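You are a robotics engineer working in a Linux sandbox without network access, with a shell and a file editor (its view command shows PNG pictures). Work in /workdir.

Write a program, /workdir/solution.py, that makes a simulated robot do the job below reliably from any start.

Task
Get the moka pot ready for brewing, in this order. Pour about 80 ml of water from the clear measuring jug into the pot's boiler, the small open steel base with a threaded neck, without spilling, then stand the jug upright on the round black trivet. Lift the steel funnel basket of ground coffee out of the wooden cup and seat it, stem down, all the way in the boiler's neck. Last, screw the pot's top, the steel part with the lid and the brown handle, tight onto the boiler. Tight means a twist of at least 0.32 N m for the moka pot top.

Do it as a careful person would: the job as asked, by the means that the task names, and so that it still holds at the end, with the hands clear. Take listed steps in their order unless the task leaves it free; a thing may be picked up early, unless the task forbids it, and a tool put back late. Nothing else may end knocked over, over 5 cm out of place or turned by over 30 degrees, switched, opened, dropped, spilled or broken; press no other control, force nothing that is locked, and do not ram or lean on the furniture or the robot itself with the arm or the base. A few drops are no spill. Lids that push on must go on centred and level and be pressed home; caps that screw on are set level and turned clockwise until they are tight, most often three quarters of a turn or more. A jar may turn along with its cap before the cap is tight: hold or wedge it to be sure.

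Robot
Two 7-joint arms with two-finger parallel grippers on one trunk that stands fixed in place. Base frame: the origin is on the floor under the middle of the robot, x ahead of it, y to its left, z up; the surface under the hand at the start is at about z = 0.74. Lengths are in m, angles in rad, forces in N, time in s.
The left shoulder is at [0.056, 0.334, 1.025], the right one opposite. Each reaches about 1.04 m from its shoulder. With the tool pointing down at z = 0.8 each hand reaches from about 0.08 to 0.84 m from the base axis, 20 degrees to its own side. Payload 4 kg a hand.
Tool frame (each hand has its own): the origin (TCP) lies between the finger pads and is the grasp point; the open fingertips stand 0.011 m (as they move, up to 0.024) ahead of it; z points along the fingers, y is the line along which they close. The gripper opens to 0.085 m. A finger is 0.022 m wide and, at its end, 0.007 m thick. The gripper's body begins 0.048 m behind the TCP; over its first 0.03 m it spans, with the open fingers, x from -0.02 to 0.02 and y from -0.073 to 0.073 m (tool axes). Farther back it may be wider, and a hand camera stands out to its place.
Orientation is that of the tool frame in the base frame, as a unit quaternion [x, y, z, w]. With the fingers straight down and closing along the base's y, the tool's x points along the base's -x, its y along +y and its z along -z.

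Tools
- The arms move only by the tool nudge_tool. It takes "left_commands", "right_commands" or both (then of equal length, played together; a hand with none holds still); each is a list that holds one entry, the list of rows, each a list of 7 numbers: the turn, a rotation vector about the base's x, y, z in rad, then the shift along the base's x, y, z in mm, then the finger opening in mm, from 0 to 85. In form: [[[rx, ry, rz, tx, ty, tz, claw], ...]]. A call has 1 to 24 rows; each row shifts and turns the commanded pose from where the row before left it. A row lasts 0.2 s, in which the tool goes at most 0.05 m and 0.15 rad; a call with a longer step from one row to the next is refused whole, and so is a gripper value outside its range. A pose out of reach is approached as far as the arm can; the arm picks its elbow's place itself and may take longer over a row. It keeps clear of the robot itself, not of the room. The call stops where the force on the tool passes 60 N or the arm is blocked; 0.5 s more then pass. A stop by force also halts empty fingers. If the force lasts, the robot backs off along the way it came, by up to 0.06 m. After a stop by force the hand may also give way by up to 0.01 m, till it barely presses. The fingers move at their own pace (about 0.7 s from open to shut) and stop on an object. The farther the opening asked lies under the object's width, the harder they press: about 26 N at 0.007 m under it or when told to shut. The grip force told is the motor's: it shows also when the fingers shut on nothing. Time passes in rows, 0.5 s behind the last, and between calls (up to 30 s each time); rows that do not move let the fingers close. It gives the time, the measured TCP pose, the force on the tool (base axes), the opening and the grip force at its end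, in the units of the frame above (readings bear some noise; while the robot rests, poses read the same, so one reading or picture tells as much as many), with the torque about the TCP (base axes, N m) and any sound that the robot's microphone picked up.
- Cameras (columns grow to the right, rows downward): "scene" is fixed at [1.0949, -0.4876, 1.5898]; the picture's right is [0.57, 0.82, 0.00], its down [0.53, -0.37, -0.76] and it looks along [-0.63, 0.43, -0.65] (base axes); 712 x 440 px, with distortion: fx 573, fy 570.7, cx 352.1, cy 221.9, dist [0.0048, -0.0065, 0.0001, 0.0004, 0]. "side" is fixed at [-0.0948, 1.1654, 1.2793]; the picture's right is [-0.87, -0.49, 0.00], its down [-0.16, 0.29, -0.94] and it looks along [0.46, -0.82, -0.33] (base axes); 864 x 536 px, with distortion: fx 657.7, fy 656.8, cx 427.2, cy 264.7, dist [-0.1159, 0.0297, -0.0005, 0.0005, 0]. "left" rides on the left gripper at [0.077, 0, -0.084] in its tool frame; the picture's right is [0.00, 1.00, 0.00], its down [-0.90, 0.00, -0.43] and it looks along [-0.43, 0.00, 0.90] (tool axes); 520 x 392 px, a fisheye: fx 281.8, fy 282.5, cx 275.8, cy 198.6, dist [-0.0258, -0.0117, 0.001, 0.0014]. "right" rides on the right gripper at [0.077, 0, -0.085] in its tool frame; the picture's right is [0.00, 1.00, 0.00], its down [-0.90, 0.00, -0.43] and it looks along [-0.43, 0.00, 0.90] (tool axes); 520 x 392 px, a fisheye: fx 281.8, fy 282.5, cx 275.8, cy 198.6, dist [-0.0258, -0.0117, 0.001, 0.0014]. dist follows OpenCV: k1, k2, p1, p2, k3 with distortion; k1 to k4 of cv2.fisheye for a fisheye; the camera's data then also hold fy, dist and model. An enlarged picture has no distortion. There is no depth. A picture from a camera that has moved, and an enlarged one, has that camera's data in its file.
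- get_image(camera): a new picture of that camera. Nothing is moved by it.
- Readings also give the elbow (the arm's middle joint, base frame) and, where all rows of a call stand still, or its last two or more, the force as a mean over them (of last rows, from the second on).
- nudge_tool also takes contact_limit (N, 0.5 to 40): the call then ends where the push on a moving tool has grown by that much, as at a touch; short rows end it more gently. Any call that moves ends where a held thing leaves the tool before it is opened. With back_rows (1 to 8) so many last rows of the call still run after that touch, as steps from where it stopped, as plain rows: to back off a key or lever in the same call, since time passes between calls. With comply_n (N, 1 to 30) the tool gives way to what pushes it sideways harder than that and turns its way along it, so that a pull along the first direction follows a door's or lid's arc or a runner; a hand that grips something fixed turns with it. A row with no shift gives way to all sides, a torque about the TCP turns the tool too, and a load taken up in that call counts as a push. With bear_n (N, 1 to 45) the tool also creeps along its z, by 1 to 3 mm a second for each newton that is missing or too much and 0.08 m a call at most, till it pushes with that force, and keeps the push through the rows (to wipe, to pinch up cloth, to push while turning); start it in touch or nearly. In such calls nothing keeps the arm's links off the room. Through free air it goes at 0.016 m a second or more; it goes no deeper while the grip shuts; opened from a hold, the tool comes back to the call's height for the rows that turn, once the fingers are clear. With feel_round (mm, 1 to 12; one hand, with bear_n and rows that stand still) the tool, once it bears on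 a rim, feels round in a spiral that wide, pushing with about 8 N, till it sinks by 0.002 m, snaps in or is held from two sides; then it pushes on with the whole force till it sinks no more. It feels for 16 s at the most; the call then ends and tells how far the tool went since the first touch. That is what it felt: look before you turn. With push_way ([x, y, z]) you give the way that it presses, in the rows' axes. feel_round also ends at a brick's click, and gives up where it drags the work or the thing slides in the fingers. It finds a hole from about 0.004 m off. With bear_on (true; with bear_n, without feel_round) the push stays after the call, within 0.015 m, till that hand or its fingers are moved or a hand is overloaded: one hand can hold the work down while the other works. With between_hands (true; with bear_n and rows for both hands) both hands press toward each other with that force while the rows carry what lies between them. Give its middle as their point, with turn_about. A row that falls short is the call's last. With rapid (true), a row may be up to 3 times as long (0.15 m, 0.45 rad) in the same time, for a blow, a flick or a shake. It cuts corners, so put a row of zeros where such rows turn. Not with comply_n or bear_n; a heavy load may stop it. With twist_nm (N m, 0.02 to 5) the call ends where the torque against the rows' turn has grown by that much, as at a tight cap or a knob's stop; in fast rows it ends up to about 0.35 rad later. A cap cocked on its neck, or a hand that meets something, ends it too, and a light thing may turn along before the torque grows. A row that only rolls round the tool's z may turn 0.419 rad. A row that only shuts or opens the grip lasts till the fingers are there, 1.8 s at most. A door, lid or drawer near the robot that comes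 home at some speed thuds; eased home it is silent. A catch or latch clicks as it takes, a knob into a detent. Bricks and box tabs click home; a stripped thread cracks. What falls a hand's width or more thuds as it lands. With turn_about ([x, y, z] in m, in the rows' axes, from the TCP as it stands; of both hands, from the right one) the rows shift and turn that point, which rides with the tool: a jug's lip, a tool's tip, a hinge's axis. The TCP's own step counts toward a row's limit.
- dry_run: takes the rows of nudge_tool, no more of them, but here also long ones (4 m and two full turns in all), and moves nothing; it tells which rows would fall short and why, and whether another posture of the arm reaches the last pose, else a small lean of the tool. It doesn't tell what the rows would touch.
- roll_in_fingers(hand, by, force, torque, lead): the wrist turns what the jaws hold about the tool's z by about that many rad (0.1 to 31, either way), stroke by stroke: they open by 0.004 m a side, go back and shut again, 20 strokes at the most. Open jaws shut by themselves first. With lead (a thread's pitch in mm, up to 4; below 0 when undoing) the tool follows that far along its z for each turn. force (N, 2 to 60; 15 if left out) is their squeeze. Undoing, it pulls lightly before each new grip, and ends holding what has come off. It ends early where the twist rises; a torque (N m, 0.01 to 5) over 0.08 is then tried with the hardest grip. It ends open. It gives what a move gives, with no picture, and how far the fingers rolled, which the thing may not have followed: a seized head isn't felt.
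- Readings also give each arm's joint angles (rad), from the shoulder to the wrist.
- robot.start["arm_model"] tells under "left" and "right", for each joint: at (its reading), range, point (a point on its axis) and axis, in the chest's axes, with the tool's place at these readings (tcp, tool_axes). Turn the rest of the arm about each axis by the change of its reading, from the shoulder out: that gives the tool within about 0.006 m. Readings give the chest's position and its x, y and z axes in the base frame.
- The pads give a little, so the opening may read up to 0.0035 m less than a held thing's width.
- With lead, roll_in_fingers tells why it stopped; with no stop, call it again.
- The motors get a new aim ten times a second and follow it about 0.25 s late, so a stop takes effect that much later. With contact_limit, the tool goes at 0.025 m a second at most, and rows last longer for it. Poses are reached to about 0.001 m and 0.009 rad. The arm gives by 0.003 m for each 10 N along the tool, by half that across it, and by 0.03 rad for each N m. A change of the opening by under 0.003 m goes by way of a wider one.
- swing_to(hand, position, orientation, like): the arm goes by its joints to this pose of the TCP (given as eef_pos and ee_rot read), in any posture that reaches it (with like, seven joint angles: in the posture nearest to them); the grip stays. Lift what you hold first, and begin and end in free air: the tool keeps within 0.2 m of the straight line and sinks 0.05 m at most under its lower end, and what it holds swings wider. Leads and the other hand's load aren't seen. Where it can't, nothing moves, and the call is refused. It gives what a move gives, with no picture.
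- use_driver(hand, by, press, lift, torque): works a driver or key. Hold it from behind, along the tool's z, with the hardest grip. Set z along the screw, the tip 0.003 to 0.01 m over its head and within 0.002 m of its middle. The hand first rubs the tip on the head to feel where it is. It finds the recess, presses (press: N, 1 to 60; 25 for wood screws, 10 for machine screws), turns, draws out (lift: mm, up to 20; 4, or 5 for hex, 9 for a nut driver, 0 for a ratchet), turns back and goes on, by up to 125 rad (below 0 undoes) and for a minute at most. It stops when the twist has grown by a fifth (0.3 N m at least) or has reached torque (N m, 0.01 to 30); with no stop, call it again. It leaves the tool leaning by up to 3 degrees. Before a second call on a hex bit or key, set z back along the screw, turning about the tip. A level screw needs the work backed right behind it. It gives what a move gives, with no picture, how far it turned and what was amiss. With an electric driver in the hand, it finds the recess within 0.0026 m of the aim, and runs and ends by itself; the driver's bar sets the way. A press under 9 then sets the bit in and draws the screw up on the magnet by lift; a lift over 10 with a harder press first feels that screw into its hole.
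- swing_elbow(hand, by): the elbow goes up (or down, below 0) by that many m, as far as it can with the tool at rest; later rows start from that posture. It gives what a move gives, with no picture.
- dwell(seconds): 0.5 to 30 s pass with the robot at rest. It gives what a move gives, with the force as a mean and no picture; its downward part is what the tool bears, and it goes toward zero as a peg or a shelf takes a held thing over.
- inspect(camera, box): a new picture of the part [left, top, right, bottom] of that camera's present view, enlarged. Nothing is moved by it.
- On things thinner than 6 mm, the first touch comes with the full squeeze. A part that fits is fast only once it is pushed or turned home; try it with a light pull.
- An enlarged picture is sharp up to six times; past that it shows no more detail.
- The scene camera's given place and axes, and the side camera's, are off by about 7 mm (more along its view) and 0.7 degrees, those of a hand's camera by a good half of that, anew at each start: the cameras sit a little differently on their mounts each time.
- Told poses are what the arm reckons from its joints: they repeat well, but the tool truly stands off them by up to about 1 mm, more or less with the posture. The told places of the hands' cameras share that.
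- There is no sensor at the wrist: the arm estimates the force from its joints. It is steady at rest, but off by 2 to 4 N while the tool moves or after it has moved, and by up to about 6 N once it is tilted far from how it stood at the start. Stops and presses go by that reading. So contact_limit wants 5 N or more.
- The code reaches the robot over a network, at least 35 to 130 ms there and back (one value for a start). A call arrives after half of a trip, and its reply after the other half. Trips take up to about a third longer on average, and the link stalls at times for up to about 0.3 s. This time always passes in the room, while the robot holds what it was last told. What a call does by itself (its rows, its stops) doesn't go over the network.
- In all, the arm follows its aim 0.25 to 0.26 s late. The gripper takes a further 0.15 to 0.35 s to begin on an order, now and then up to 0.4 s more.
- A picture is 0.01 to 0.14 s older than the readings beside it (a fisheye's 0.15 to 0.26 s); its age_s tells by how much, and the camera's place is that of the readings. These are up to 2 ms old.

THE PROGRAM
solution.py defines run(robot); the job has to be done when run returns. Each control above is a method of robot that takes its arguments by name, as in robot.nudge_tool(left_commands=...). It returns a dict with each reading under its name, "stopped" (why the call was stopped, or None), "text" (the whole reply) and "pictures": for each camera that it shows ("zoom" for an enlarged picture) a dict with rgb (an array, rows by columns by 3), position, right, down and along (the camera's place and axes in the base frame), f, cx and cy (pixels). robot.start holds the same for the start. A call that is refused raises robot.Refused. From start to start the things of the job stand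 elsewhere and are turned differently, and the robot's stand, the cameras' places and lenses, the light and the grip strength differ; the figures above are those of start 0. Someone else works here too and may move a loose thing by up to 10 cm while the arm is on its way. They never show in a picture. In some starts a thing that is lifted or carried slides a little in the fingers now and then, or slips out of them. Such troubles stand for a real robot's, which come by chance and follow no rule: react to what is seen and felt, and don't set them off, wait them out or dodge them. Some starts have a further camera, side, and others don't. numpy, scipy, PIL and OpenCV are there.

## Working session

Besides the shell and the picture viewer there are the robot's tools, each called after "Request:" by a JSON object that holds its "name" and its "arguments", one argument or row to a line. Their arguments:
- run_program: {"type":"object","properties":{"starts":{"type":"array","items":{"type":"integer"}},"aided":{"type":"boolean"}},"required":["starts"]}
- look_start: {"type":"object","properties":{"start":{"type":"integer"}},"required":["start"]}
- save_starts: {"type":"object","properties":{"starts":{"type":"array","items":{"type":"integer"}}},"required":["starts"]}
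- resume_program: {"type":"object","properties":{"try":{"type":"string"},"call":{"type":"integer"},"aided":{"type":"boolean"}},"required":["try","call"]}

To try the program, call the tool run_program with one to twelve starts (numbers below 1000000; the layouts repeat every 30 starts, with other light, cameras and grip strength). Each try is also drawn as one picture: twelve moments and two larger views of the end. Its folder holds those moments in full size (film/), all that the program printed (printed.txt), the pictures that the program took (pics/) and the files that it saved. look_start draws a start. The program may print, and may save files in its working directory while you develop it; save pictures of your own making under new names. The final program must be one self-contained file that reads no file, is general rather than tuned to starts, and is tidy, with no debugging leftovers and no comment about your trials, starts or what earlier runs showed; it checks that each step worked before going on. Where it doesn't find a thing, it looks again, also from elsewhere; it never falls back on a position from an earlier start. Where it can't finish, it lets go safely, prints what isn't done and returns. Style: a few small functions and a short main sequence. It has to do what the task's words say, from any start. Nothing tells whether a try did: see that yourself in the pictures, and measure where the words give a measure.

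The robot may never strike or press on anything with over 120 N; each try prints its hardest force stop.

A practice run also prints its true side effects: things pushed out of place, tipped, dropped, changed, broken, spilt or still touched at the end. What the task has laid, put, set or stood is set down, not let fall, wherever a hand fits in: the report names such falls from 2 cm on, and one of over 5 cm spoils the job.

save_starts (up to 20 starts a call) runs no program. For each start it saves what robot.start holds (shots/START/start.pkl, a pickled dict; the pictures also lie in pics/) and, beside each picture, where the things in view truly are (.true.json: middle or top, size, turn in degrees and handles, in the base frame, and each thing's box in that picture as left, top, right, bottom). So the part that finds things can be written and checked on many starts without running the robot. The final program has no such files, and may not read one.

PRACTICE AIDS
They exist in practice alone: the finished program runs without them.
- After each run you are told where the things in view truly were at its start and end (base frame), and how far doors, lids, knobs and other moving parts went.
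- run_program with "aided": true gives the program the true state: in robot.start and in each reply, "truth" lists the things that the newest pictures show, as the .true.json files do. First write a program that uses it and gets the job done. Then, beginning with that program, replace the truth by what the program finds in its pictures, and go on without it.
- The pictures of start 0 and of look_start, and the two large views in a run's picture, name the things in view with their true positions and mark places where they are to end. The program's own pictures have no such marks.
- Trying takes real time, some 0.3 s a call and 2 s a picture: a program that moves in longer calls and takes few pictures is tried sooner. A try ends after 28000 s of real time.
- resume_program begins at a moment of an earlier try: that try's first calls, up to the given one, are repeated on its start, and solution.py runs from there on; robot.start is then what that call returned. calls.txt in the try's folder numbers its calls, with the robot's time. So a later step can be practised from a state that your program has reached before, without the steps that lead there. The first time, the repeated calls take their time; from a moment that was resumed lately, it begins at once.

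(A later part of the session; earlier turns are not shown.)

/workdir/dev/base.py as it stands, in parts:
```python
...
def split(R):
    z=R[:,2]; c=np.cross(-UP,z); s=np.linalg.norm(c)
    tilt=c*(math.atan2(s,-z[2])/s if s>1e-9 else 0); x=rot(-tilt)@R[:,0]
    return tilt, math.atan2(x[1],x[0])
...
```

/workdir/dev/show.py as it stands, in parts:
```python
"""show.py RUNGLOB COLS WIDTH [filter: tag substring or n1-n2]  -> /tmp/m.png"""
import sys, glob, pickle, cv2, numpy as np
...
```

```bash
cd /workdir; cat src/f_pot.py; cat src/x_dev.py; cat build.sh dev/with.sh dev/resume_head.py; cat /tmp/exp.py
```

```text
# ---------------------------------------------------------------- the funnel

TIP_EDGE = np.array([-0.011, 0, 0.0204])        # the lower edge of slanting fingertips, tool frame
ON_PADS = TIP_EDGE + [0.0076, 0, -0.0076]       # where they pinch the flange: as far in as the cup's rim allows
FUNNEL_CLEAR = TABLE + 0.146                    # the flange's height at which the stem passes over that rim
SEATED = 0.002 * UP                             # the flange over the neck's edge


def funnel_grasp(bench, funnel):
    """A slanting pinch across the flange, with the wrist well bent."""
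    arm, pillars = bench.right, bench.pillars("funnel")

    def cost(grasp):
        over, askew, along = funnel.R[:, 2] @ grasp.R
        flat, straight = math.atan2(over, -along) - deg(72), 0.55 + arm.posture(grasp)[5]
        return (arm.burden([grasp, grasp + UP * 0.07], pillars) + (askew / 0.1) ** 2
                + 8 * max(0, flat) + 6 * max(0, straight))
    return min((Pose.putting(ON_PADS, funnel.p, pointing(way, deg(lean)))
                for way in np.radians(np.arange(-32, 150, 4)) for lean in (50, 60, 70)), key=cost)


def see_funnel(arm, expected):
    seen, score = settle_funnel(arm.look(expected.p, 0.045), expected, 0.006)
    if score < 0.45:
        raise Setback("cannot make out the funnel")
    return seen


def see_held_funnel(arm):
    arm.check_grip()
    arm.held = arm.pose.inverse() @ see_funnel(arm, arm.load())


def lift_funnel(arm):
    """Raise the funnel straight up till its stem is clear."""
    arm.go(arm.pose + UP * max(0, FUNNEL_CLEAR - arm.load().p[2]), step=0.012)
    see_held_funnel(arm)


def levelled(arm, place, azimuth):
    """The tool pose, fingers toward the azimuth, that has the held funnel upright at the place."""
    return arm.placing(Pose(place, tipped(azimuth - bearing(arm.held.R[0] + arm.held.R[2]))))


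def take_funnel(bench):
    arm = bench.right
    arm.opening, arm.wrist_flipped = 64.0, True

    def lookout(funnel):
        grasp = funnel_grasp(bench, funnel)
        return grasp + (0.07 * UP - 0.04 * grasp.R[:, 2])
    funnel = bench.close_in(arm, "funnel", lookout)
    bench.scan(arm, arm.look(), "jar", funnel.p, [0.14, 0.14])
    grasp = funnel_grasp(bench, funnel)
    arm.fly(grasp + UP * 0.025, floor=0.9, step=0.02)
    bench.make_sure(arm, "funnel")
    arm.go(grasp, step=0.004, contact_limit=12)
    arm.shut_on("funnel", funnel)
    lift_funnel(arm)


def plan_funnel(bench, neck):
    """Which way the fingers are to point at the boiler, and from where the camera sees it past the funnel."""
    arm, pillars = bench.right, bench.pillars("boiler", "funnel")
    eye = arm.held.inverse() @ EYE
    short = 2 * FLANGE_RADII[1] + 0.075 * (norm(eye[:2]) + FLANGE_RADII[1]) / eye[2]

    def lookout(azimuth):
        return levelled(arm, neck.p + 0.075 * UP - short * heading(azimuth), azimuth)

    def cost(azimuth):
        hand = [lookout(azimuth), levelled(arm, neck.p, azimuth)]
        return arm.burden(hand, pillars) + crowding([hand[0] @ arm.held], BALLS["funnel"], pillars) + 0.1 * azimuth
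    azimuth = min(np.radians(np.arange(30, 180, 10)), key=cost)
    return azimuth, lookout(azimuth)


def sink_funnel(arm, neck):
    """Lower the funnel till the fingertips are at the neck; says whether it went in without tipping on the rim."""
    for lift in (0.0175, (arm.load().p - arm.pose @ TIP_EDGE)[2] + 0.0025):
        arm.move(arm.pose + (neck + UP * lift - arm.load().p), step=0.002, contact_limit=10)
        see_held_funnel(arm)
        if arm.load().tilt() > deg(3) or arm.load().p[2] > neck[2] + 0.02:
            return False
    return True


def insert_funnel(bench):
    """Line the funnel up over the boiler's neck, lower it and let it settle."""
    arm = bench.right
    if not arm.holding:
        take_funnel(bench)
    boiler = bench.close_in(arm, "boiler", lambda neck: plan_funnel(bench, neck)[1])
    azimuth, neck = plan_funnel(bench, boiler)[0], boiler.p

    def over(lift):
        return levelled(arm, neck + UP * lift, azimuth)
    see_held_funnel(arm)
    arm.go(over(0.075), step=0.02)
    arm.go(over(0.042), step=0.005, contact_limit=10)
    see_held_funnel(arm)
    seen, score = fit([arm.look(neck, 0.045)], match_near_neck, Pose(neck, tipped(azimuth + math.pi)),
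                      [0.004, 0.004, 0, 0, 0, 0], 0.001)
    neck = seen.p if score > 0.5 else neck
    for _ in range(6):
        arm.move(over(0.025), step=0.004, contact_limit=10)
        if sink_funnel(arm, neck):
            del bench.places["funnel"]
            return arm.let_go(66, arm.pose + UP * 0.03)
        neck = neck + 0.001 * heading(bearing(arm.load().R[:, 2]))      # caught on the rim, it leans toward the hole
        arm.move(arm.pose + UP * 0.008, step=0.003)
    raise Setback("the funnel does not go into the boiler's neck")


def seat_funnel(bench):
    """Put the funnel in, see that it is all the way in, and press its flange home with the fingertips if not."""
    if "funnel" in bench.places:
        insert_funnel(bench)
    arm, home = bench.right, bench.places["boiler"] + SEATED
    for _ in range(3):
        arm.go(Pose.putting(TIP_EDGE, home.p + UP * 0.035, arm.pose.R), step=0.01)
        funnel = see_funnel(arm, home + UP * 0.004)
        place = at_height(funnel.p, home.p[2])
        if funnel.p[2] < place[2] + 0.004 and funnel.tilt() < deg(5):
            return bench.note("boiler", Pose(place), KINDS["funnel"]._replace(settle=None))
        if funnel.p[2] > place[2] + 0.011 and funnel.tilt() > deg(12):
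            bench.note("funnel", funnel)
            break
        arm.grip(50)
        arm.move(Pose.putting(TIP_EDGE, place - UP * 0.005, arm.pose.R), step=0.003, contact_limit=10)
    raise Setback("the funnel does not go all the way in")


# ---------------------------------------------------------------- the top

PINCH = Pose([0, 0, -0.016], pointing(0))       # the tool in the frame of the lid, and the lid in the tool's
FOOT = -LID_HEIGHT * UP
LID_SEEN = Pose([0, 0, 0.0008], tipped(0, deg(-1.2)))       # a held lid's dome hides a little of its far edge
SCREWED_HEIGHT = 0.0795                         # the lid over the funnel's flange
STROKE, LEAST_TURN = 2.6, 3.6                   # the last joint's way to either side; the thread binds after more
PRESS, LAST_PRESS, TIGHT = 45.0, 54.0, 0.34     # N, N, and N m more than the free-running thread takes
CLOCKWISE = np.array([0, 0, -0.1, 0, 0, 0])


def over_lid(arm, place, roll=0.0):
    """The tool upright at the pinch on a lid at the place, with the last joint at the roll."""
    return Pose(place, tipped(arm.plane(Pose(place) @ PINCH) + roll)) @ PINCH


def pinch_top(bench, arm):
    """Pinch the top across its lid, clear of the handle and the spout, with room to turn it clockwise."""
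    arm.opening = 85.0

    def grasp(top):
        grasps = [top @ Pose(R=tipped(azimuth + deg(skew))) @ PINCH for azimuth in (0, math.pi) for skew in (0, -20, 20)]
        return min(grasps, key=lambda pose: abs(arm.roll_at(pose) - 1.8) + 1.5 * abs(pose.R[:, 0] @ top.R[:, 1]))

    def lookout(top):
        R, across = grasp(top).R, heading(arm.plane(grasp(top)) - math.pi / 2)
        return min((Pose(top.p + UP * 0.12, spin(deg(lean) * across) @ R) for lean in (0, 15)), key=arm.strain)
    top = bench.close_in(arm, "top", lookout)
    arm.fly(grasp(top) + top.R[:, 2] * 0.05, floor=0.9, step=0.02)
    bench.make_sure(arm, "top")
    arm.go(grasp(top), step=0.004, contact_limit=12)
    arm.shut_on("top", top)


def see_held_top(arm):
    """Note how the top lies in the fingers."""
    arm.check_grip()
    top, lid = arm.load(), arm.pose @ (PINCH + 0.007 * UP)
    view = arm.look(lid.p, 0.06)
    rough, _ = fit([view], match_held_top, lid, [0.006, 0.002, 0.012, 0, 0.45, 0], 0.002, 0.04)
    seen, score = fit([view], match_lid, rough, [0.003, 0.001, 0.004, 0, 0.1, 0], 0.001, 0.04)
    if score < 0.43:
        raise Setback("cannot make out the top in the hand")
    seen = seen @ LID_SEEN @ Pose(R=tipped(bearing(lid.R.T @ top.R[:, 0])))
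    if norm(seen @ FOOT - top @ FOOT) > 0.003:
        arm.held = arm.pose.inverse() @ seen
    if arm.held.p[2] > -0.005 or arm.held.tilt() < deg(168):
        raise Setback("the top has slid far in the fingers")


def take_top(bench, arm):
    pinch_top(bench, arm)
    arm.go(arm.placing(arm.load().upright(at_height(arm.load().p, TABLE + LID_HEIGHT + 0.022))), step=0.006, turn=0.06)
    see_held_top(arm)


def park_top(bench, arm, *other):
    """Stand the top on a free spot of the table near where it is, one that the other hand reaches too."""
    here = arm.load().upright(at_height(arm.load().p, TABLE + LID_HEIGHT))

    def cost(top):
        return (sum(hand.burden([over_lid(hand, top.p)], bench.pillars("top")) for hand in (arm, *other))
                + crowding([top], [[0, 0, -0.045, 0.08]], bench.pillars("top"))
                + 2 * norm(top.p - here.p) + 100 * max(0, NEAR_EDGE - top.p[0]))
    top = min((here + shift for shift in nearby(0.05, 0.1, 0.15, 0.2)), key=cost)
    bench.bring(arm, arm.placing(top + UP * 0.022))
    arm.move(arm.placing(top + UP * -0.015), step=0.003, contact_limit=10)
    arm.move(arm.pose + UP * 0.002)
    bench.note("top", top)
    arm.let_go(85, arm.pose @ Pose(-0.08 * UP))


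def top_lookout(bench, arm, neck):
    """From where, with the top low beside the boiler, the camera sees the funnel in it."""
    pillars, lid = bench.pillars("top"), at_height(neck.p, TABLE + LID_HEIGHT + 0.022)

    def cost(pose):
        return (arm.burden([pose], pillars) + crowding([pose @ arm.held], BALLS["top"], pillars)
                + 2 * norm(pose.p - arm.pose.p) + 0.1 * abs(arm.roll_at(pose) - arm.roll)
                + 30 * max(0, NEAR_EDGE - pose.p[0]))
    besides = [over_lid(arm, lid, roll) @ Pose([-0.055, aside, 0])
               for roll in np.linspace(-0.4, STROKE, 11) for aside in (-0.095, 0.095)]
    return min((arm.placing((pose @ arm.held).upright(at_height(pose.p, lid[2]))) for pose in besides), key=cost)


def set_top_on(bench, arm):
    """Lower the top over the boiler's neck and press it onto the thread; says whether it went on."""
    neck = bench.close_in(arm, "boiler", lambda neck: top_lookout(bench, arm, neck))

    def over(lift):
        return arm.placing(arm.load().upright(neck.p + UP * (LID_HEIGHT + lift)))
    see_held_top(arm)
    arm.go(Pose(at_height(arm.pose.p, over(0.015).p[2]), over(0.015).R), over(0.015), step=0.018)
    see_held_top(arm)
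    touched = arm.move(over(0.012), over(-0.016), step=0.003, contact_limit=10)
    for search in ({}, {"feel_round": 4}) if touched else ():
        arm.send([np.zeros(6)] * 3, bear_n=10, **search)
        see_held_top(arm)
        if abs(arm.load().p[2] - neck.p[2] - SCREWED_HEIGHT - 0.003) < 0.005:
            return True
    arm.move(over(0.02), step=0.01)
    return False


def leave_top_on(bench, arm):
    height = bench.places["boiler"].p[2] + SCREWED_HEIGHT
    bench.note("top", arm.load().upright(at_height(arm.load().p, height)))
    arm.let_go(85, arm.pose + UP * 0.06)


def put_top_on(bench):
    """Set the top on the boiler with the hand that can turn it there, the other one passing it if need be."""
    arm, other = bench.right, bench.left
    if arm.strain(over_lid(arm, bench.places["boiler"].p + UP * LID_HEIGHT)) > 0.88:
        arm, other = other, arm
    if not (arm.holding or other.holding) and arm.strain(over_lid(arm, bench.places["top"].p)) > 0.88:
        take_top(bench, other)
    if other.holding:
        park_top(bench, other, arm)
    other.rest()
    if not arm.holding:
        take_top(bench, arm)
    if not set_top_on(bench, arm):
        park_top(bench, arm)
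        raise Setback("the top does not go onto the boiler's neck")
    bench.screwer, bench.turned, bench.twists = arm, 0.0, []
    if arm.pose.tilt() < deg(178.5):
        leave_top_on(bench, arm)


def stroke(bench, arm):
    """Turn the top clockwise as far as the wrist goes, pressing so that the table holds the boiler; True if it binds."""
    while arm.roll > 0.2 - STROKE:
        start = arm.pose
        arm.send([CLOCKWISE] * 4, bear_n=PRESS if bench.turned > 1.2 else 15)
        bench.turned += wrap(bearing(start.R[:, 0]) - bearing(arm.pose.R[:, 0]))
        bench.twists.append(arm.torque[2])
        arm.check_grip()
        if len(bench.twists) > 5 and np.mean(bench.twists[-3:]) - np.median(bench.twists[:-3][:12]) > TIGHT:
            return True
    return False


def screw_top(bench):
    if not bench.screwer:
        put_top_on(bench)
    arm = bench.screwer
    for _ in range(4):
        if not arm.holding:
            pinch_top(bench, arm)
        bound = stroke(bench, arm)
        if bound and bench.turned < LEAST_TURN:
            arm.send([-CLOCKWISE] * int(10 * bench.turned), bear_n=10)
            arm.go(arm.pose + UP * 0.04, step=0.005)
            bench.screwer = None
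            raise Setback("the top has gone on askew")
        if bound:
            arm.send([[0, 0, 0, 0, 0, -np.clip((LAST_PRESS - arm.force[2]) * 0.3, 0, 3.5)], *[CLOCKWISE] * 3])
        leave_top_on(bench, arm)
        if bound:
            return
    raise Setback("the top does not come tight")


# ---------------------------------------------------------------- the job

def put_down(bench, arm):
    """Leave what the hand holds where it is safe."""
    if arm.holding == "jug":
        park_jug(bench, arm)
    elif arm.holding == "funnel":
        home = arm.placing(bench.places["funnel"])
        bench.bring(arm, home + UP * 0.07)
        arm.move(home, step=0.003, contact_limit=10)
        arm.let_go(66, arm.pose + UP * 0.07)
    elif arm.holding == "top":
        (leave_top_on if bench.screwer else park_top)(bench, arm)


def recover(bench, arm):
    """After a setback: put down what the hand no longer holds well, and lift an empty hand off its work."""
    if arm.holding and not arm.has_grip():
        bench.lost.add(arm.holding)
        arm.holding = None
    if arm.holding:
        try:
            {"jug": see_held_jug, "funnel": lift_funnel, "top": see_held_top}[arm.holding](arm)
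        except Setback:
            put_down(bench, arm)
    if not arm.holding:
        arm.let_go(85, Pose(at_height(arm.pose.p, max(arm.pose.p[2], 0.95)), arm.pose.R))


def attempt(bench, step, tries=8):
    """Do a step, looking for what is missing and beginning anew after a setback; says whether it is done."""
    for count in range(tries):
        try:
            for arm in (bench.left, bench.right) if count else ():
                recover(bench, arm)
            if bench.lost:
                bench.survey()
            step(bench)
            return True
        except (Setback, bench.robot.Refused) as setback:
            print("Setback:", setback)
        if bench.vain_searches > 2:
            break
    return False


def leave(bench, arm):
    """Let go safely and take the hand out of the way."""
    for _ in range(3):
        try:
            recover(bench, arm)
            put_down(bench, arm)
            return arm.rest()
        except (Setback, bench.robot.Refused) as setback:
            print("Setback:", setback)


STEPS = [
    ("checking the left camera", lambda bench: bench.true_up_camera(bench.left)),
    ("checking the right camera", lambda bench: bench.true_up_camera(bench.right)),
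    ("pouring the water", pour_water),
    ("standing the jug on the trivet", stand_jug),
    ("seating the funnel in the boiler", seat_funnel),
    ("screwing the top on", screw_top),
]


def run(robot):
    bench, steps = Bench(robot), list(STEPS)
    while steps and attempt(bench, steps[0][1]):
        steps.pop(0)
    for arm in (bench.left, bench.right):
        leave(bench, arm)
    print("Not done: " + ", ".join(name for name, _ in steps) if steps else "The moka pot is ready.")


# ---------------------------------------------------------------- dev helpers
import pickle, sys, builtins, traceback, time
np.set_printoptions(precision=4, suppress=True, linewidth=200)
LAST, DATA, LOG = {}, [], open('log.txt', 'w')
T0 = time.time()
def say(*a): builtins.print(f"[{LAST.get('n')}]", *a, file=LOG, flush=True)
def print(*a):
    say('PRINT', *a, *([LAST.get('score')] if a[0] == 'Setback:' else []))
    if str(a[0]).startswith(('Setback', 'Not done', 'The ')): builtins.print(*a)
def mm(v): return np.round(np.asarray(v) * 1000, 1)
def true_jug():
    t = LAST['measuring jug']; c = np.array(t['centre']); az = deg(t['yaw'] + 180)
    return Pose.putting([-0.015, 0, 0.0722], c, tipped(az, deg(t['tilt'])))
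def true_place(name):
    try:
        if name == 'jug': return true_jug().p
        if name == 'boiler': return at_height(LAST['moka boiler neck']['top'], 0.8015)
        if name == 'trivet': return at_height(LAST['trivet']['centre'], 0.754)
        if name == 'top': t = LAST['moka pot top']; return np.array(t['centre']) + 0.019 * heading(deg(t['yaw'])) + UP * 0.045
        if name == 'funnel': return np.array(LAST['coffee funnel basket']['centre']) + [0.005, 0.003, 0.028]
        if name == 'jar': return at_height(LAST['jar lid']['centre'], 0.871)
    except KeyError: return np.full(3, np.nan)
TRUE_NAMES = {'jug': ('measuring jug',), 'funnel': ('coffee funnel basket',), 'top': ('moka pot top',)}
_call = Arm.call
def _logged(self, tool, **a):
    t0 = time.time()
    o = _call(self, tool, **a); LAST['n'] = LAST.get('n', 0) + 1
    LAST['clock'] = o.get('clock', LAST.get('clock'))
    spent = LAST.setdefault('spent', {}); spent[tool] = np.add(spent.get(tool, 0), [1, time.time() - t0])
    b = LAST['bench']
    if self.side + '_joint angles' in o: LAST['joints' + self.side] = np.array(o[self.side + '_joint angles'])
    for arm in (b.left, b.right):
        for n in TRUE_NAMES.get(arm.holding, ()): LAST.setdefault('touched', set()).add(n)
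    for t in o.get('truth', []):
        if 'centre' in t or t['name'] == 'moka boiler neck':
            old = LAST.get(t['name'])
            if old and t['name'] not in ('moka pot lid', 'lid') and 'centre' in t and norm(np.subtract(old['centre'], t['centre'])) > 0.006 and t['name'] not in LAST.get('touched', ()): say('MOVED', t['name'], old['centre'], old.get('yaw'), t['centre'], t.get('yaw'), t.get('tilt'))
            LAST[t['name']] = t; LAST.get('touched', set()).discard(t['name'])
    if o.get('stopped'): say('  ! STOPPED', self.side, tool, o['stopped'].split(';')[0].replace('the force on the tool changed by as much as was asked', 'touch'))
    if 'bear_n' in a and b.screwer: say('twist', round(b.turned, 1), mm(self.pose.p - b.places['boiler'].p), self.force.round(0), round(self.roll, 1), self.width, round(self.torque[2], 2))
    elif self.holding in ('top', 'funnel') and ('bear_n' in a or 'contact_limit' in a or o.get('stopped')): say('  at', mm(self.load().p - b.places['boiler'].p), self.force.round(0), self.torque.round(2), self.width)
    extra = [l for l in o['text'].split('\n') if not l.startswith(('left', 'right', 'chest', 'clock', 'stops so', 'stopped'))]
    if extra and extra != ['every row is in reach'] and tool not in ('inspect', 'get_image', 'swing_elbow'): say('  >', str(extra)[:200])
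    if tool in ('inspect', 'get_image'):
        st = [f.name for f in traceback.extract_stack()[:-2] if f.name not in ('_w', '_logged', '<listcomp>')][-3:]
        pic = dict(list(o['pictures'].values())[0]); pic['rgb'] = cv2.imencode('.png', pic['rgb'])[1]
        DATA.append(dict(n=LAST['n'], tag=st, side=self.side, tool=(self.pose.p, self.pose.R), mount=(self.mount.p, self.mount.R), held=(self.held.p.copy(), self.held.R), picture=pic, truth={k: v for k, v in LAST.items() if isinstance(v, dict) and 'name' in v}))
    return o
Arm.call = _logged
def spy(owner, name, after, before=None):
    f = owner[name] if isinstance(owner, dict) else getattr(owner, name)
    def _w(*a, **k):
        if before: before(*a)
        r = f(*a, **k)
        try: after(r, *a)
        except Exception as e: say('spy failed', name, repr(e))
        return r
    owner.__setitem__(name, _w) if isinstance(owner, dict) else setattr(owner, name, _w)
G = globals()
spy(G, 'fit', lambda r, *a: (LAST.__setitem__('score', (LAST.get('score', [])[-2:] + [round(float(r[1]), 2)])), LAST.__setitem__('fit', r[0])))
spy(Bench, '__init__', lambda r, b, *a: LAST.__setitem__('bench', b))
spy(Bench, 'confirm', lambda r, b, arm, name, place: say('confirm', arm.side[0], name, r, LAST.pop('score', None), 'err', mm((b.places[name].p if r else place) - true_place(name)), round(math.degrees(bearing(b.places[name].R[:, 0]))) if r else '', np.round((b.places[name].p if r else place)[:2], 3)))
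spy(Bench, 'make_sure', lambda r, b, arm, name, *a: say('sure', name, LAST.pop('score')[-1], mm(LAST['fit'].p - b.places[name].p)))
spy(G, 'true_mount', lambda r, *a: say('mount', mm(r[0].p), Rotation.from_matrix(r[0].R).as_rotvec(degrees=True).round(2), mm(r[1])))
def _keep(arm, *a): LAST['held'] = (arm.held.p.copy(), arm.held.R.copy())
def _same(arm): return 'same' if np.allclose(arm.held.p, LAST['held'][0]) else 'NEW'
def _jug(r, arm, *a):
    j = LAST['fit']; r = (arm.pose.inverse() @ j).inverse(); d = r @ FROM_BEHIND.inverse()
    say('jug in hand', _same(arm), len(a), LAST.pop('score', [0])[-1 - len(a):], 'sag', round(-Rotation.from_matrix(d.R).as_rotvec(degrees=True)[1], 1), mm(r.p - FROM_BEHIND.p), 'tilt', round(math.degrees(math.acos(j.R[2, 2])), 1), *(('true', LAST['measuring jug']['tilt'], 'lip err', mm(j @ LIP - true_jug() @ LIP), 'used', mm(arm.load() @ LIP - true_jug() @ LIP)) if 'measuring jug' in LAST else ()))
spy(G, 'see_held_jug', _jug, _keep)
spy(G, 'millilitres', lambda r, *a: say('  ml', round(r, 1), LAST.pop('score', [0])[-1], 't', LAST['clock']))
def _funnel(r, arm):
    f = arm.load(); r = arm.held; t = LAST.get('coffee funnel basket')
    say('funnel in hand', LAST.pop('score', [0])[-1], mm(r.p), r.R[:, 2].round(3), 'tilt', round(math.degrees(math.acos(f.R[2, 2])), 1), *(('true', t['tilt'], 'err', mm(f @ [0, 0, -0.029] - t['centre'])) if t else ()))
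spy(G, 'see_held_funnel', _funnel)
spy(G, 'sink_funnel', lambda r, arm, neck: say('SINK', r, 'aim', mm((neck - LAST['bench'].places['boiler'].p) @ tipped(bearing(arm.pose.R[:, 2])))[:2], 'is', mm((arm.load().p - neck) @ tipped(bearing(arm.pose.R[:, 2]))), 'tilt', (arm.load().R[:, 2] @ tipped(bearing(arm.pose.R[:, 2])) * 57.3)[:2].round(1)))
def _top(r, arm):
    t = LAST.get('moka pot top')
    say('top in hand', _same(arm), LAST.pop('score', [0])[-1], mm(arm.pose.inverse() @ (LAST['fit'] @ LID_SEEN).p), 'in-hand tilt', round(180 - math.degrees((arm.pose.inverse() @ LAST['fit'] @ LID_SEEN).tilt()), 1), 'w', arm.width, *(('true tilt', t['tilt'], 'err', mm(arm.load().p - true_place('top'))) if t else ()))
spy(G, 'see_held_top', _top, _keep)
spy(G, 'see_funnel', lambda r, arm, e: arm.holding or say('seated?', LAST.pop('score')[-1], mm(r.p - e.p), round(math.degrees(r.tilt()), 1), LAST.get('coffee funnel basket', {}).get('centre'), LAST.get('coffee funnel basket', {}).get('tilt')))
spy(Arm, 'fly', lambda r, arm, goal, *a: say('carry' if arm.holding else 'fly', arm.side[0], np.round(a, 3), goal.p.round(3), 'strain', round(arm.strain(goal), 2), arm.posture(goal).round(1), (LAST['joints' + arm.side] * np.resize([arm.sign, 1], 7)).round(1), 't', LAST['clock']))
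spy(Arm, 'swing', lambda r, arm, *a: r or say('SWING REFUSED'))
spy(G, 'attempt', lambda r, *a: say('==== step', r, 'clock', LAST.get('clock'), 'wall', round(time.time() - T0)))
_run = run
def run(robot):
    try: _run(robot)
    except Exception:
        say(traceback.format_exc()); builtins.print('CRASH', traceback.format_exc()[-300:])
    finally:
        say('spent', LAST.get('spent'), 'cpu', time.process_time())
        pickle.dump(DATA, open('data.pkl', 'wb'))
#!/bin/sh
cd /workdir; cat src/a_geometry.py src/b_vision.py src/c_arm.py src/d_find.py src/e_jug.py src/f_pot.py > solution.py
[ "$1" = final ] || cat src/x_dev.py >> solution.py
python -m pyflakes solution.py 2>/dev/null; python -m py_compile solution.py
#!/bin/sh
# with.sh <<EOF extra code : the dev build with extra code behind it
cd /workdir; ./build.sh; cat >> solution.py; python -m py_compile solution.py
def resumed(robot, funnel, mount=None):
    robot.start['pictures'] = {s: robot.get_image(camera=s)['pictures'][s] for s in ('left', 'right')}
    b = Bench(robot); b.lost = set(); f = np.array([*funnel, 0.828])
    b.places = {'funnel': Pose(f), 'top': Pose(at_height(f - [0.217, 0.257, 0], 0.832), tipped(deg(90))), 'jar': Pose(at_height(f + [-0.016, 0.101, 0], 0.871))}
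    if mount: b.right.mount = Pose(np.array(mount[0]) / 1000, spin(np.radians(mount[1])))
    b.right.wrist_flipped = True
    return b
def show(tag=''):
    arm = LAST['bench'].right; arm.look()
    f, c = LAST['coffee funnel basket'], LAST.get('wooden grounds cup', {})
    builtins.print(tag, 'funnel', f['centre'], f['tilt'], f['yaw'], 'cup', c.get('centre'), c.get('yaw'), 'w', arm.width, 'F', arm.force.round(0))
def look_in(bench):
    arm, cup = bench.right, at_height(bench.places["funnel"].p, TABLE + CUP_HEIGHT)
    way = bearing(cup - arm.shoulder) + deg(25)
    arm.fly(viewpoint(cup, 0.24, pointing(way, deg(50))), floor=0.9)
    seen, score = fit([arm.look(cup, 0.07)], match_lying_funnel, Pose(cup), [0.026, 0.026, 0, 0, 0, math.pi], lever=0.02)
    builtins.print('seen', round(score, 2), seen.p, round(math.degrees(bearing(seen.R[:, 0]))))
    return seen, way
def swivel(arm, cup, angle, R):
    arm.grip(0)
    lead = math.copysign(deg(45), angle)
    arc = [Pose.putting(TIP_EDGE, cup @ (0.027 * heading(a) + 0.003 * UP), R) for a in np.linspace(0, lead + angle, 16)]
    arm.go(arc[0] + 0.03 * UP, step=0.02)
    builtins.print(arm.move(*arc, step=0.005, contact_limit=12))
    show('swivelled')
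    arm.move(arm.pose + 0.04 * UP)
def _run(robot):
    b = resumed(robot, (0.746, 0.107), ([-3.3, -0.1, 1.8], [0.02, -0.2, 0.09])); arm = b.right
    arm.grip(85)
    for target in (120, None, None):
        cup, way = look_in(b); show()
        angle = deg(target) if target else wrap(way + math.pi - bearing(cup.R[:, 0]))
        builtins.print('angle', math.degrees(angle))
        if abs(angle) < deg(8): break
        swivel(arm, cup, angle, pointing(way, deg(50))); arm.grip(85)
    cup, way = look_in(b)
    way = bearing(-cup.R[:, 0]); arm.grip(62)
    grasp = Pose.putting(TIP_EDGE, cup @ [0.0085, 0, 0.0015], pointing(way, deg(48)))
    arm.go(grasp + 0.03 * UP, step=0.02); builtins.print(arm.move(grasp, step=0.004, contact_limit=12))
    arm.grip(0); show('pinched')
    arm.held = arm.pose.inverse() @ cup @ LYING
    arm.move(arm.pose + 0.012 * UP, step=0.004); show('lifted')
    goal = cup @ Pose([0.010, 0, 0.0105], tipped(0, deg(24)))
    arm.move(arm.placing(goal + 0.006 * UP), step=0.004, turn=0.05); show('righted')
    builtins.print(arm.move(arm.placing(goal + -0.001 * UP), step=0.002, contact_limit=10)); show('down')
    arm.let_go(62, arm.pose + 0.05 * UP); robot.dwell(seconds=2); show('left')
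```

```bash
cd /workdir; ls runs/046_start304 runs/046_start304/pics runs/046_start304/film; cat runs/046_start304/printed.txt; cat dev/pic.py; cat dev/h1.py; cat dev/l1.py
```

```text
runs/046_start304:
calls.txt
data.pkl
film
film.png
log.txt
pics
printed.txt
solution.py

runs/046_start304/film:
00_93s.png
01_98s.png
02_107s.png
03_113s.png
04_121s.png
05_128s.png
06_128s.png
07_136s.png
08_144s.png
09_152s.png
10_161s.png
11_167s.png

runs/046_start304/pics:
059_left.json
059_left.png
060_right.json
060_right.png
065_zoom.json
065_zoom.png
066_right.json
066_right.png
072_right.json
072_right.png
078_zoom.json
078_zoom.png
079_right.json
079_right.png
084_right.json
084_right.png
090_zoom.json
090_zoom.png
091_right.json
091_right.png
096_right.json
096_right.png
102_zoom.json
102_zoom.png
108_right.json
108_right.png
110_right.json
110_right.png
112_right.json
112_right.png
115_right.json
115_right.png
119_right.json
119_right.png
seen 0.7 [0.7354 0.1016 0.816 ] -142
 funnel [0.742, 0.106, 0.792] 55 -41.0 cup [0.737, 0.101, 0.778] -70.0 w 0.0853 F [ 1.  0. -0.]
angle 119.99999999999999
None
swivelled funnel [0.756, 0.133, 0.794] 47 -10.0 cup [0.755, 0.125, 0.778] -41.0 w 0.0 F [ 1. -4.  3.]
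seen 0.66 [0.7531 0.1241 0.816 ] -109
 funnel [0.757, 0.13, 0.792] 54 -9.0 cup [0.755, 0.124, 0.778] -41.0 w 0.085 F [2. 0. 1.]
angle -13.554134883967677
None
swivelled funnel [0.757, 0.13, 0.792] 54 -10.0 cup [0.755, 0.124, 0.779] -42.0 w 0.0 F [2. 0. 0.]
seen 0.64 [0.7528 0.1245 0.816 ] -109
 funnel [0.757, 0.13, 0.792] 54 -10.0 cup [0.754, 0.124, 0.779] -42.0 w 0.0853 F [-1.  1. -0.]
angle -13.554134883967677
None
swivelled funnel [0.757, 0.13, 0.792] 54 -10.0 cup [0.754, 0.124, 0.779] -42.0 w 0.0 F [-0.  0.  0.]
seen 0.65 [0.753  0.1241 0.816 ] -110
None
pinched funnel [0.755, 0.139, 0.795] 45 -68.0 cup [0.748, 0.132, 0.778] -71.0 w 0.0047 F [-0. -2.  3.]
lifted funnel [0.756, 0.138, 0.801] 47 -70.0 cup [0.749, 0.132, 0.779] -70.0 w 0.0043 F [ 0. -1. -2.]
righted funnel [0.755, 0.133, 0.801] 39 -66.0 cup [0.748, 0.132, 0.778] -71.0 w 0.0043 F [ 1.  1. -1.]
None
down funnel [0.752, 0.131, 0.799] 40 -66.0 cup [0.747, 0.132, 0.778] -72.0 w 0.0043 F [ 0.  1. -1.]
left funnel [0.754, 0.13, 0.793] 53 -70.0 cup [0.747, 0.131, 0.778] -73.0 w 0.0619 F [ 0. -0.  0.]
from h1 import *
ims=[]
for a in sys.argv[3:]:
    r,ns=a.split(':'); ns=[int(n) for n in ns.split(',')]
    for d in load('runs/'+r):
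        if d['n'] in ns:
            t=d['truth'].get('coffee funnel basket',{})
            ims.append((d['picture']['rgb'],f"{r[-3:]}:{d['n']} {t.get('tilt')} {t.get('centre')}"))
montage(ims,int(sys.argv[1]),int(sys.argv[2]))
import sys,time; sys.path.insert(0,'dev')
exec(''.join(open(f'src/{f}.py').read() for f in 'a_geometry b_vision c_arm d_find'.split()))
from show import load, montage
np.set_printoptions(precision=1,suppress=True,linewidth=200)
def view_of(d): return View(d['picture'],Pose(*d['tool']),Pose(*d['mount']))
def draw(v,sets):
    im=np.ascontiguousarray(v.picture['rgb']).copy()
    for pts,c in sets:
        for u,w in zip(*v.pixels(pts)): cv2.circle(im,(int(u),int(w)),2,c,-1)
    return im
if __name__=='__main__':
    ims=[]
    for r in ['034_start70']:
        for d in load('runs/'+r):
            if 'top' in d:
                v=view_of(d); t=Pose(*d['top'])
                ims.append((draw(v,[(t@ring(LID_RADIUS),(255,0,0)),(t@ring(0.0092,0.0225,12),(0,255,0))]),str(d['n'])))
    print(ims[0][0].shape); montage([ims[k] for k in (0,3,4,5,6,9)],3,480)
from h1 import *
np.set_printoptions(precision=4)
CUP_RIM=0.816
LYING = Pose([0.0165, 0, -0.0065], tipped(0, deg(54)))
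def match_arc(see, grain):
    low, high = FLANGE_RADII
    within, band = (np.tensordot([1, -3], see(LYING @ (-ring(r, 0, 60)[17:44])), 1) for r in (low - grain, low + min(grain, 0.0015)))
    return sure(band - within, 0.7)
def match_cup(see, grain):
    return sure(see(ring(0.035 + grain))[0] - see(ring(0.035 - grain))[0], 0.4)
def match_lying(see, grain): return (match_arc(see,grain)+match_cup(see,grain))/2
ims=[]
for r,ns,cup in (('045_start314',(208,),(0.787,0.151)),('045_start32',(181,192),(0.837,0.101)),('037_start304',(56,67),(0.737,0.101)),('037_start311',(125,),(0.787,0.101)),('045_start312',range(12),(0.837,0.101)),('045_start313',range(12),(0.837,0.151))):
    for d in load('runs/'+r):
        if d['n'] in ns and 'confirm' in d['tag']:
            v=view_of(d); t=time.time()
            if norm(np.array(v.pixels(np.array([*cup,0.816])))-v.layers.shape[0]/2)>150: continue
            p,s=fit([v],match_lying,Pose([*cup,CUP_RIM]),[0.02,0.02,0,0,0,math.pi],0.002,0.02)
            f,s2=fit([v],match_arc,p,[0.002,0.002,0,0,0,0.1],0.001,0.02); s3=rate([v],match_cup,p,np.zeros((1,6)),0.0006)[0]
            print(r,d['n'],round(s,2),p.p,round(math.degrees(bearing(p.R[:,0]))),'arc',round(s2,2),'cup',round(s3,2),f.p,round(math.degrees(bearing(f.R[:,0]))),d['truth']['coffee funnel basket']['centre'],round(time.time()-t,1))
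            ims.append((draw(v,[(f@LYING@ring(0.0274),(255,0,0)),(p@ring(0.035),(0,255,0))]),f"{r} {d['n']}"))
montage(ims,4,380)
```

```bash
cd /workdir; cat > /tmp/mont.py <<'EOF'
import sys, cv2, numpy as np
cols,w=int(sys.argv[1]),int(sys.argv[2]); ims=[]
for f in sys.argv[3:]:
    im=cv2.imread(f); im=cv2.resize(im,(w,int(w*im.shape[0]/im.shape[1])),interpolation=cv2.INTER_CUBIC)
    cv2.putText(im,f.split('/')[-1],(4,16),0,0.5,(0,255,255),1); ims.append(im)
h=max(i.shape[0] for i in ims); ims=[np.pad(i,((0,h-i.shape[0]),(0,0),(0,0))) for i in ims]
while len(ims)%cols: ims.append(np.zeros_like(ims[0]))
cv2.imwrite('/tmp/m.png',np.vstack([np.hstack(ims[k:k+cols]) for k in range(0,len(ims),cols)]))
EOF
cp /tmp/mont.py dev/mont.py; P=runs/046_start304/pics; python dev/mont.py 3 520 $P/065_zoom.png $P/102_zoom.png $P/108_right.png $P/110_right.png $P/112_right.png $P/119_right.png
```

```text
(no output)
```

View /tmp/m.png

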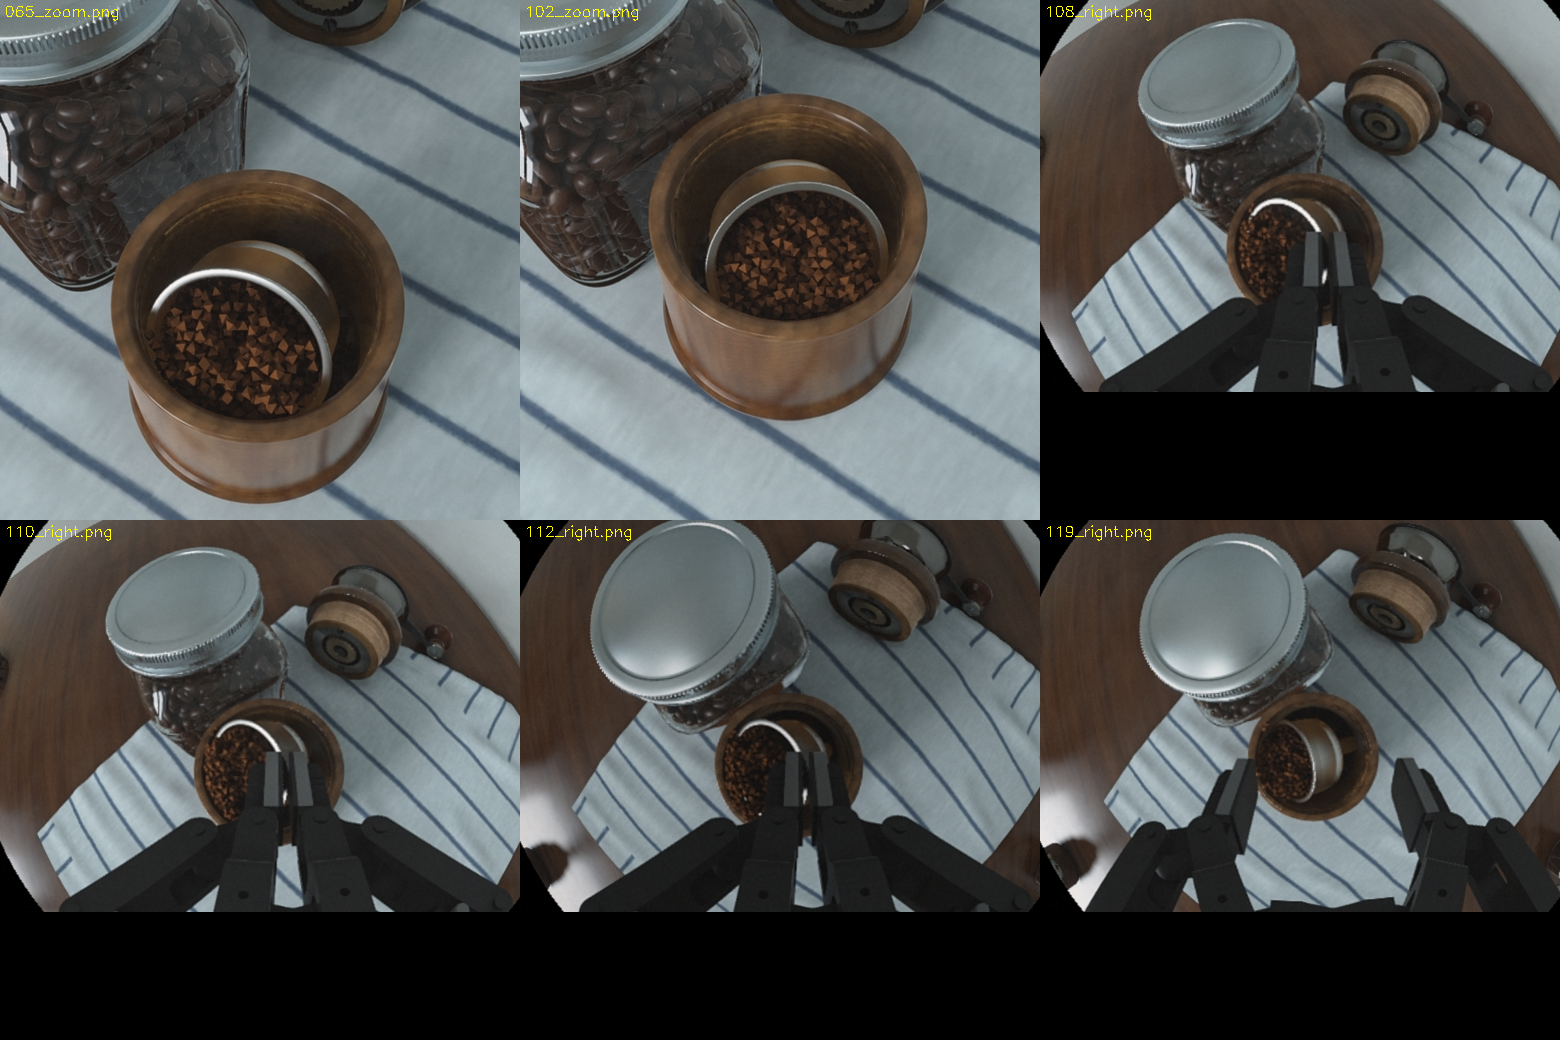

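```bash
cd /workdir; python dev/l1.py; for r in 045_start314 045_start32 037_start304 037_start311; do echo == $r; grep -n "funnel" runs/$r/log.txt | head -12 | cut -c1-220; done
```

```text
045_start314 208 0.57 [0.7854 0.1484 0.816 ] -28 arc 0.74 cup 0.47 [0.7859 0.1488 0.816 ] -29 [0.781, 0.155, 0.792] 0.2
045_start32 181 0.6 [0.8354 0.1034 0.816 ] -105 arc 0.68 cup 0.52 [0.8344 0.1037 0.816 ] -103 [0.839, 0.108, 0.792] 0.2
045_start32 192 0.7 [0.836  0.1014 0.816 ] -104 arc 0.93 cup 0.5 [0.8368 0.101  0.816 ] -105 [0.839, 0.108, 0.792] 0.2
037_start304 56 0.66 [0.7388 0.0991 0.816 ] -145 arc 0.89 cup 0.46 [0.7386 0.0996 0.816 ] -145 [0.742, 0.106, 0.792] 0.1
037_start304 67 0.72 [0.7379 0.1009 0.816 ] -146 arc 0.98 cup 0.51 [0.737  0.1021 0.816 ] -143 [0.742, 0.106, 0.792] 0.1
037_start311 125 0.67 [0.7871 0.1018 0.816 ] -87 arc 0.91 cup 0.46 [0.7883 0.1017 0.816 ] -89 [0.787, 0.108, 0.792] 0.2
== 045_start314
8:[12] confirm l funnel True [0.51, 0.9, 0.9] err [-3.2 -1.9 -0. ] -1 [0.794 0.155]
88:[172] confirm r funnel True [0.52, 0.87, 0.87] err [ 0. -2.  0.] -1 [0.797 0.155]
92:[183] confirm r funnel True [0.5, 0.84, 0.84] err [0.8 0.1 0. ] 0 [0.798 0.157]
95:[188] sure funnel 0.86 [-0.5 -0.7  0.2]
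96:[192] funnel in hand 0.8 [-4.3  0.4 12.5] [ 0.985  0.073 -0.157] tilt 11.4 true 12 err [ 0.4  0.2 -0.9]
104:[208] confirm r funnel False [0.14, 0.31, 0.31] err [ 16. -26.   8.]  [0.802 0.132]
111:[218] PRINT Setback: could not find the funnel None
116:[231] confirm r funnel False [0.14, 0.31, 0.31] err [ 16. -26.   8.]  [0.802 0.132]
123:[241] PRINT Setback: could not find the funnel None
134:[263] PRINT Setback: could not find the funnel None
138:[269] PRINT Not done: seating the funnel in the boiler, screwing the top on
== 045_start32
8:[13] confirm l funnel True [0.48, 0.86, 0.86] err [-0.5 -8.4 -0. ] -1 [0.846 0.099]
82:[161] confirm r funnel True [0.48, 0.87, 0.87] err [-0.8  0.7 -0. ] -1 [0.846 0.108]
85:[166] sure funnel 0.86 [ 0.6  0.9 -0.2]
92:[181] confirm l funnel False [0.21, 0.34, 0.34] err [-14. -31.   8.]  [0.83 0.08]
98:[192] confirm r funnel False [0.33, 0.34, 0.34] err [-14. -33.   8.]  [0.83  0.078]
101:[194] PRINT Setback: could not find the funnel None
105:[205] confirm l funnel False [0.21, 0.34, 0.34] err [-14. -27.   8.]  [0.83  0.084]
107:[208] confirm r funnel False [0.27, 0.31, 0.31] err [-18. -35.   8.]  [0.826 0.076]
112:[217] confirm r funnel False [0.32, 0.34, 0.34] err [-14. -33.   8.]  [0.83  0.078]
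115:[219] PRINT Setback: could not find the funnel None
119:[230] confirm l funnel False [0.21, 0.34, 0.34] err [-18. -27.   8.]  [0.826 0.084]
121:[233] confirm r funnel False [0.28, 0.31, 0.31] err [-18. -35.   8.]  [0.826 0.076]
== 037_start304
8:[12] confirm l funnel True [0.55, 0.89] err [ 1.6 -1.6 -0. ] -1 [0.749 0.105]
22:[36] confirm r funnel True [0.52, 0.87] err [-0.9 -0.2 -0. ] 0 [0.746 0.107]
25:[41] sure funnel 0.83 [ 0.5  0.2 -0.1]
32:[56] confirm l funnel False [0.25, 0.32] err [-29. -21.   8.]  [0.718 0.088]
38:[67] confirm r funnel False [0.21, 0.3] err [-25. -23.   8.]  [0.722 0.086]
41:[69] PRINT Setback: could not find the funnel None
45:[80] confirm l funnel False [0.25, 0.34] err [-29. -21.   8.]  [0.718 0.088]
51:[91] confirm r funnel False [0.21, 0.31] err [-29. -23.   8.]  [0.718 0.086]
54:[93] PRINT Setback: could not find the funnel None
58:[104] confirm l funnel False [0.26, 0.34] err [-29. -21.   8.]  [0.718 0.088]
64:[115] confirm r funnel False [0.21, 0.28] err [-29. -23.   8.]  [0.718 0.086]
67:[117] PRINT Setback: could not find the funnel None
== 037_start311
8:[12] confirm l funnel True [0.53, 0.91] err [ 2.5 -1.3 -0. ] -1 [0.8   0.106]
22:[38] confirm r funnel True [0.51, 0.87] err [-0.3  0.1 -0. ] 0 [0.797 0.107]
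25:[43] sure funnel 0.84 [-0.2 -0.4  0.1]
26:[47] funnel in hand 0.77 [-2.4 -0.3 14.4] [ 0.938  0.1   -0.331] tilt 0.2 true 1 err [-1.2 -0.2 -0.1]
29:[52] funnel in hand 0.86 [-2.  -0.7 14.1] [ 0.937  0.076 -0.34 ] tilt 1.4 true 1 err [ 0.3 -0.5 -0.3]
31:[55] funnel in hand 0.81 [-2.9 -0.5 14.7] [ 0.936  0.085 -0.341] tilt 0.6 true 1 err [-0.8  0.  -0.6]
32:[58] funnel in hand 0.81 [-2.8 -0.5 14.7] [ 0.936  0.085 -0.341] tilt 0.1 true 1 err [-0.6 -0.8 -0.4]
34:[61] funnel in hand 0.51 [-5.2 -2.  18.8] [ 0.991  0.03  -0.128] tilt 13.0 true 15 err [-3.5  1.2 -5.1]
36:[63] funnel in hand 0.82 [-2.5 -0.6 15. ] [ 0.992  0.081 -0.092] tilt 3.5 true 4 err [-0.7 -0.8 -0.8]
37:[66] funnel in hand 0.83 [-2.4 -1.  15. ] [ 0.992  0.085 -0.097] tilt 0.3 true 1 err [-0.8 -0.4 -1.2]
39:[69] funnel in hand 0.83 [-2.3 -0.6 14.8] [ 0.992  0.085 -0.097] tilt 0.6 true 0 err [-0.9 -0.1 -1.1]
41:[71] funnel in hand 0.83 [-2.7 -0.7 15. ] [ 0.992  0.081 -0.092] tilt 0.7 true 1 err [-0.1 -0.1 -1.4]
```

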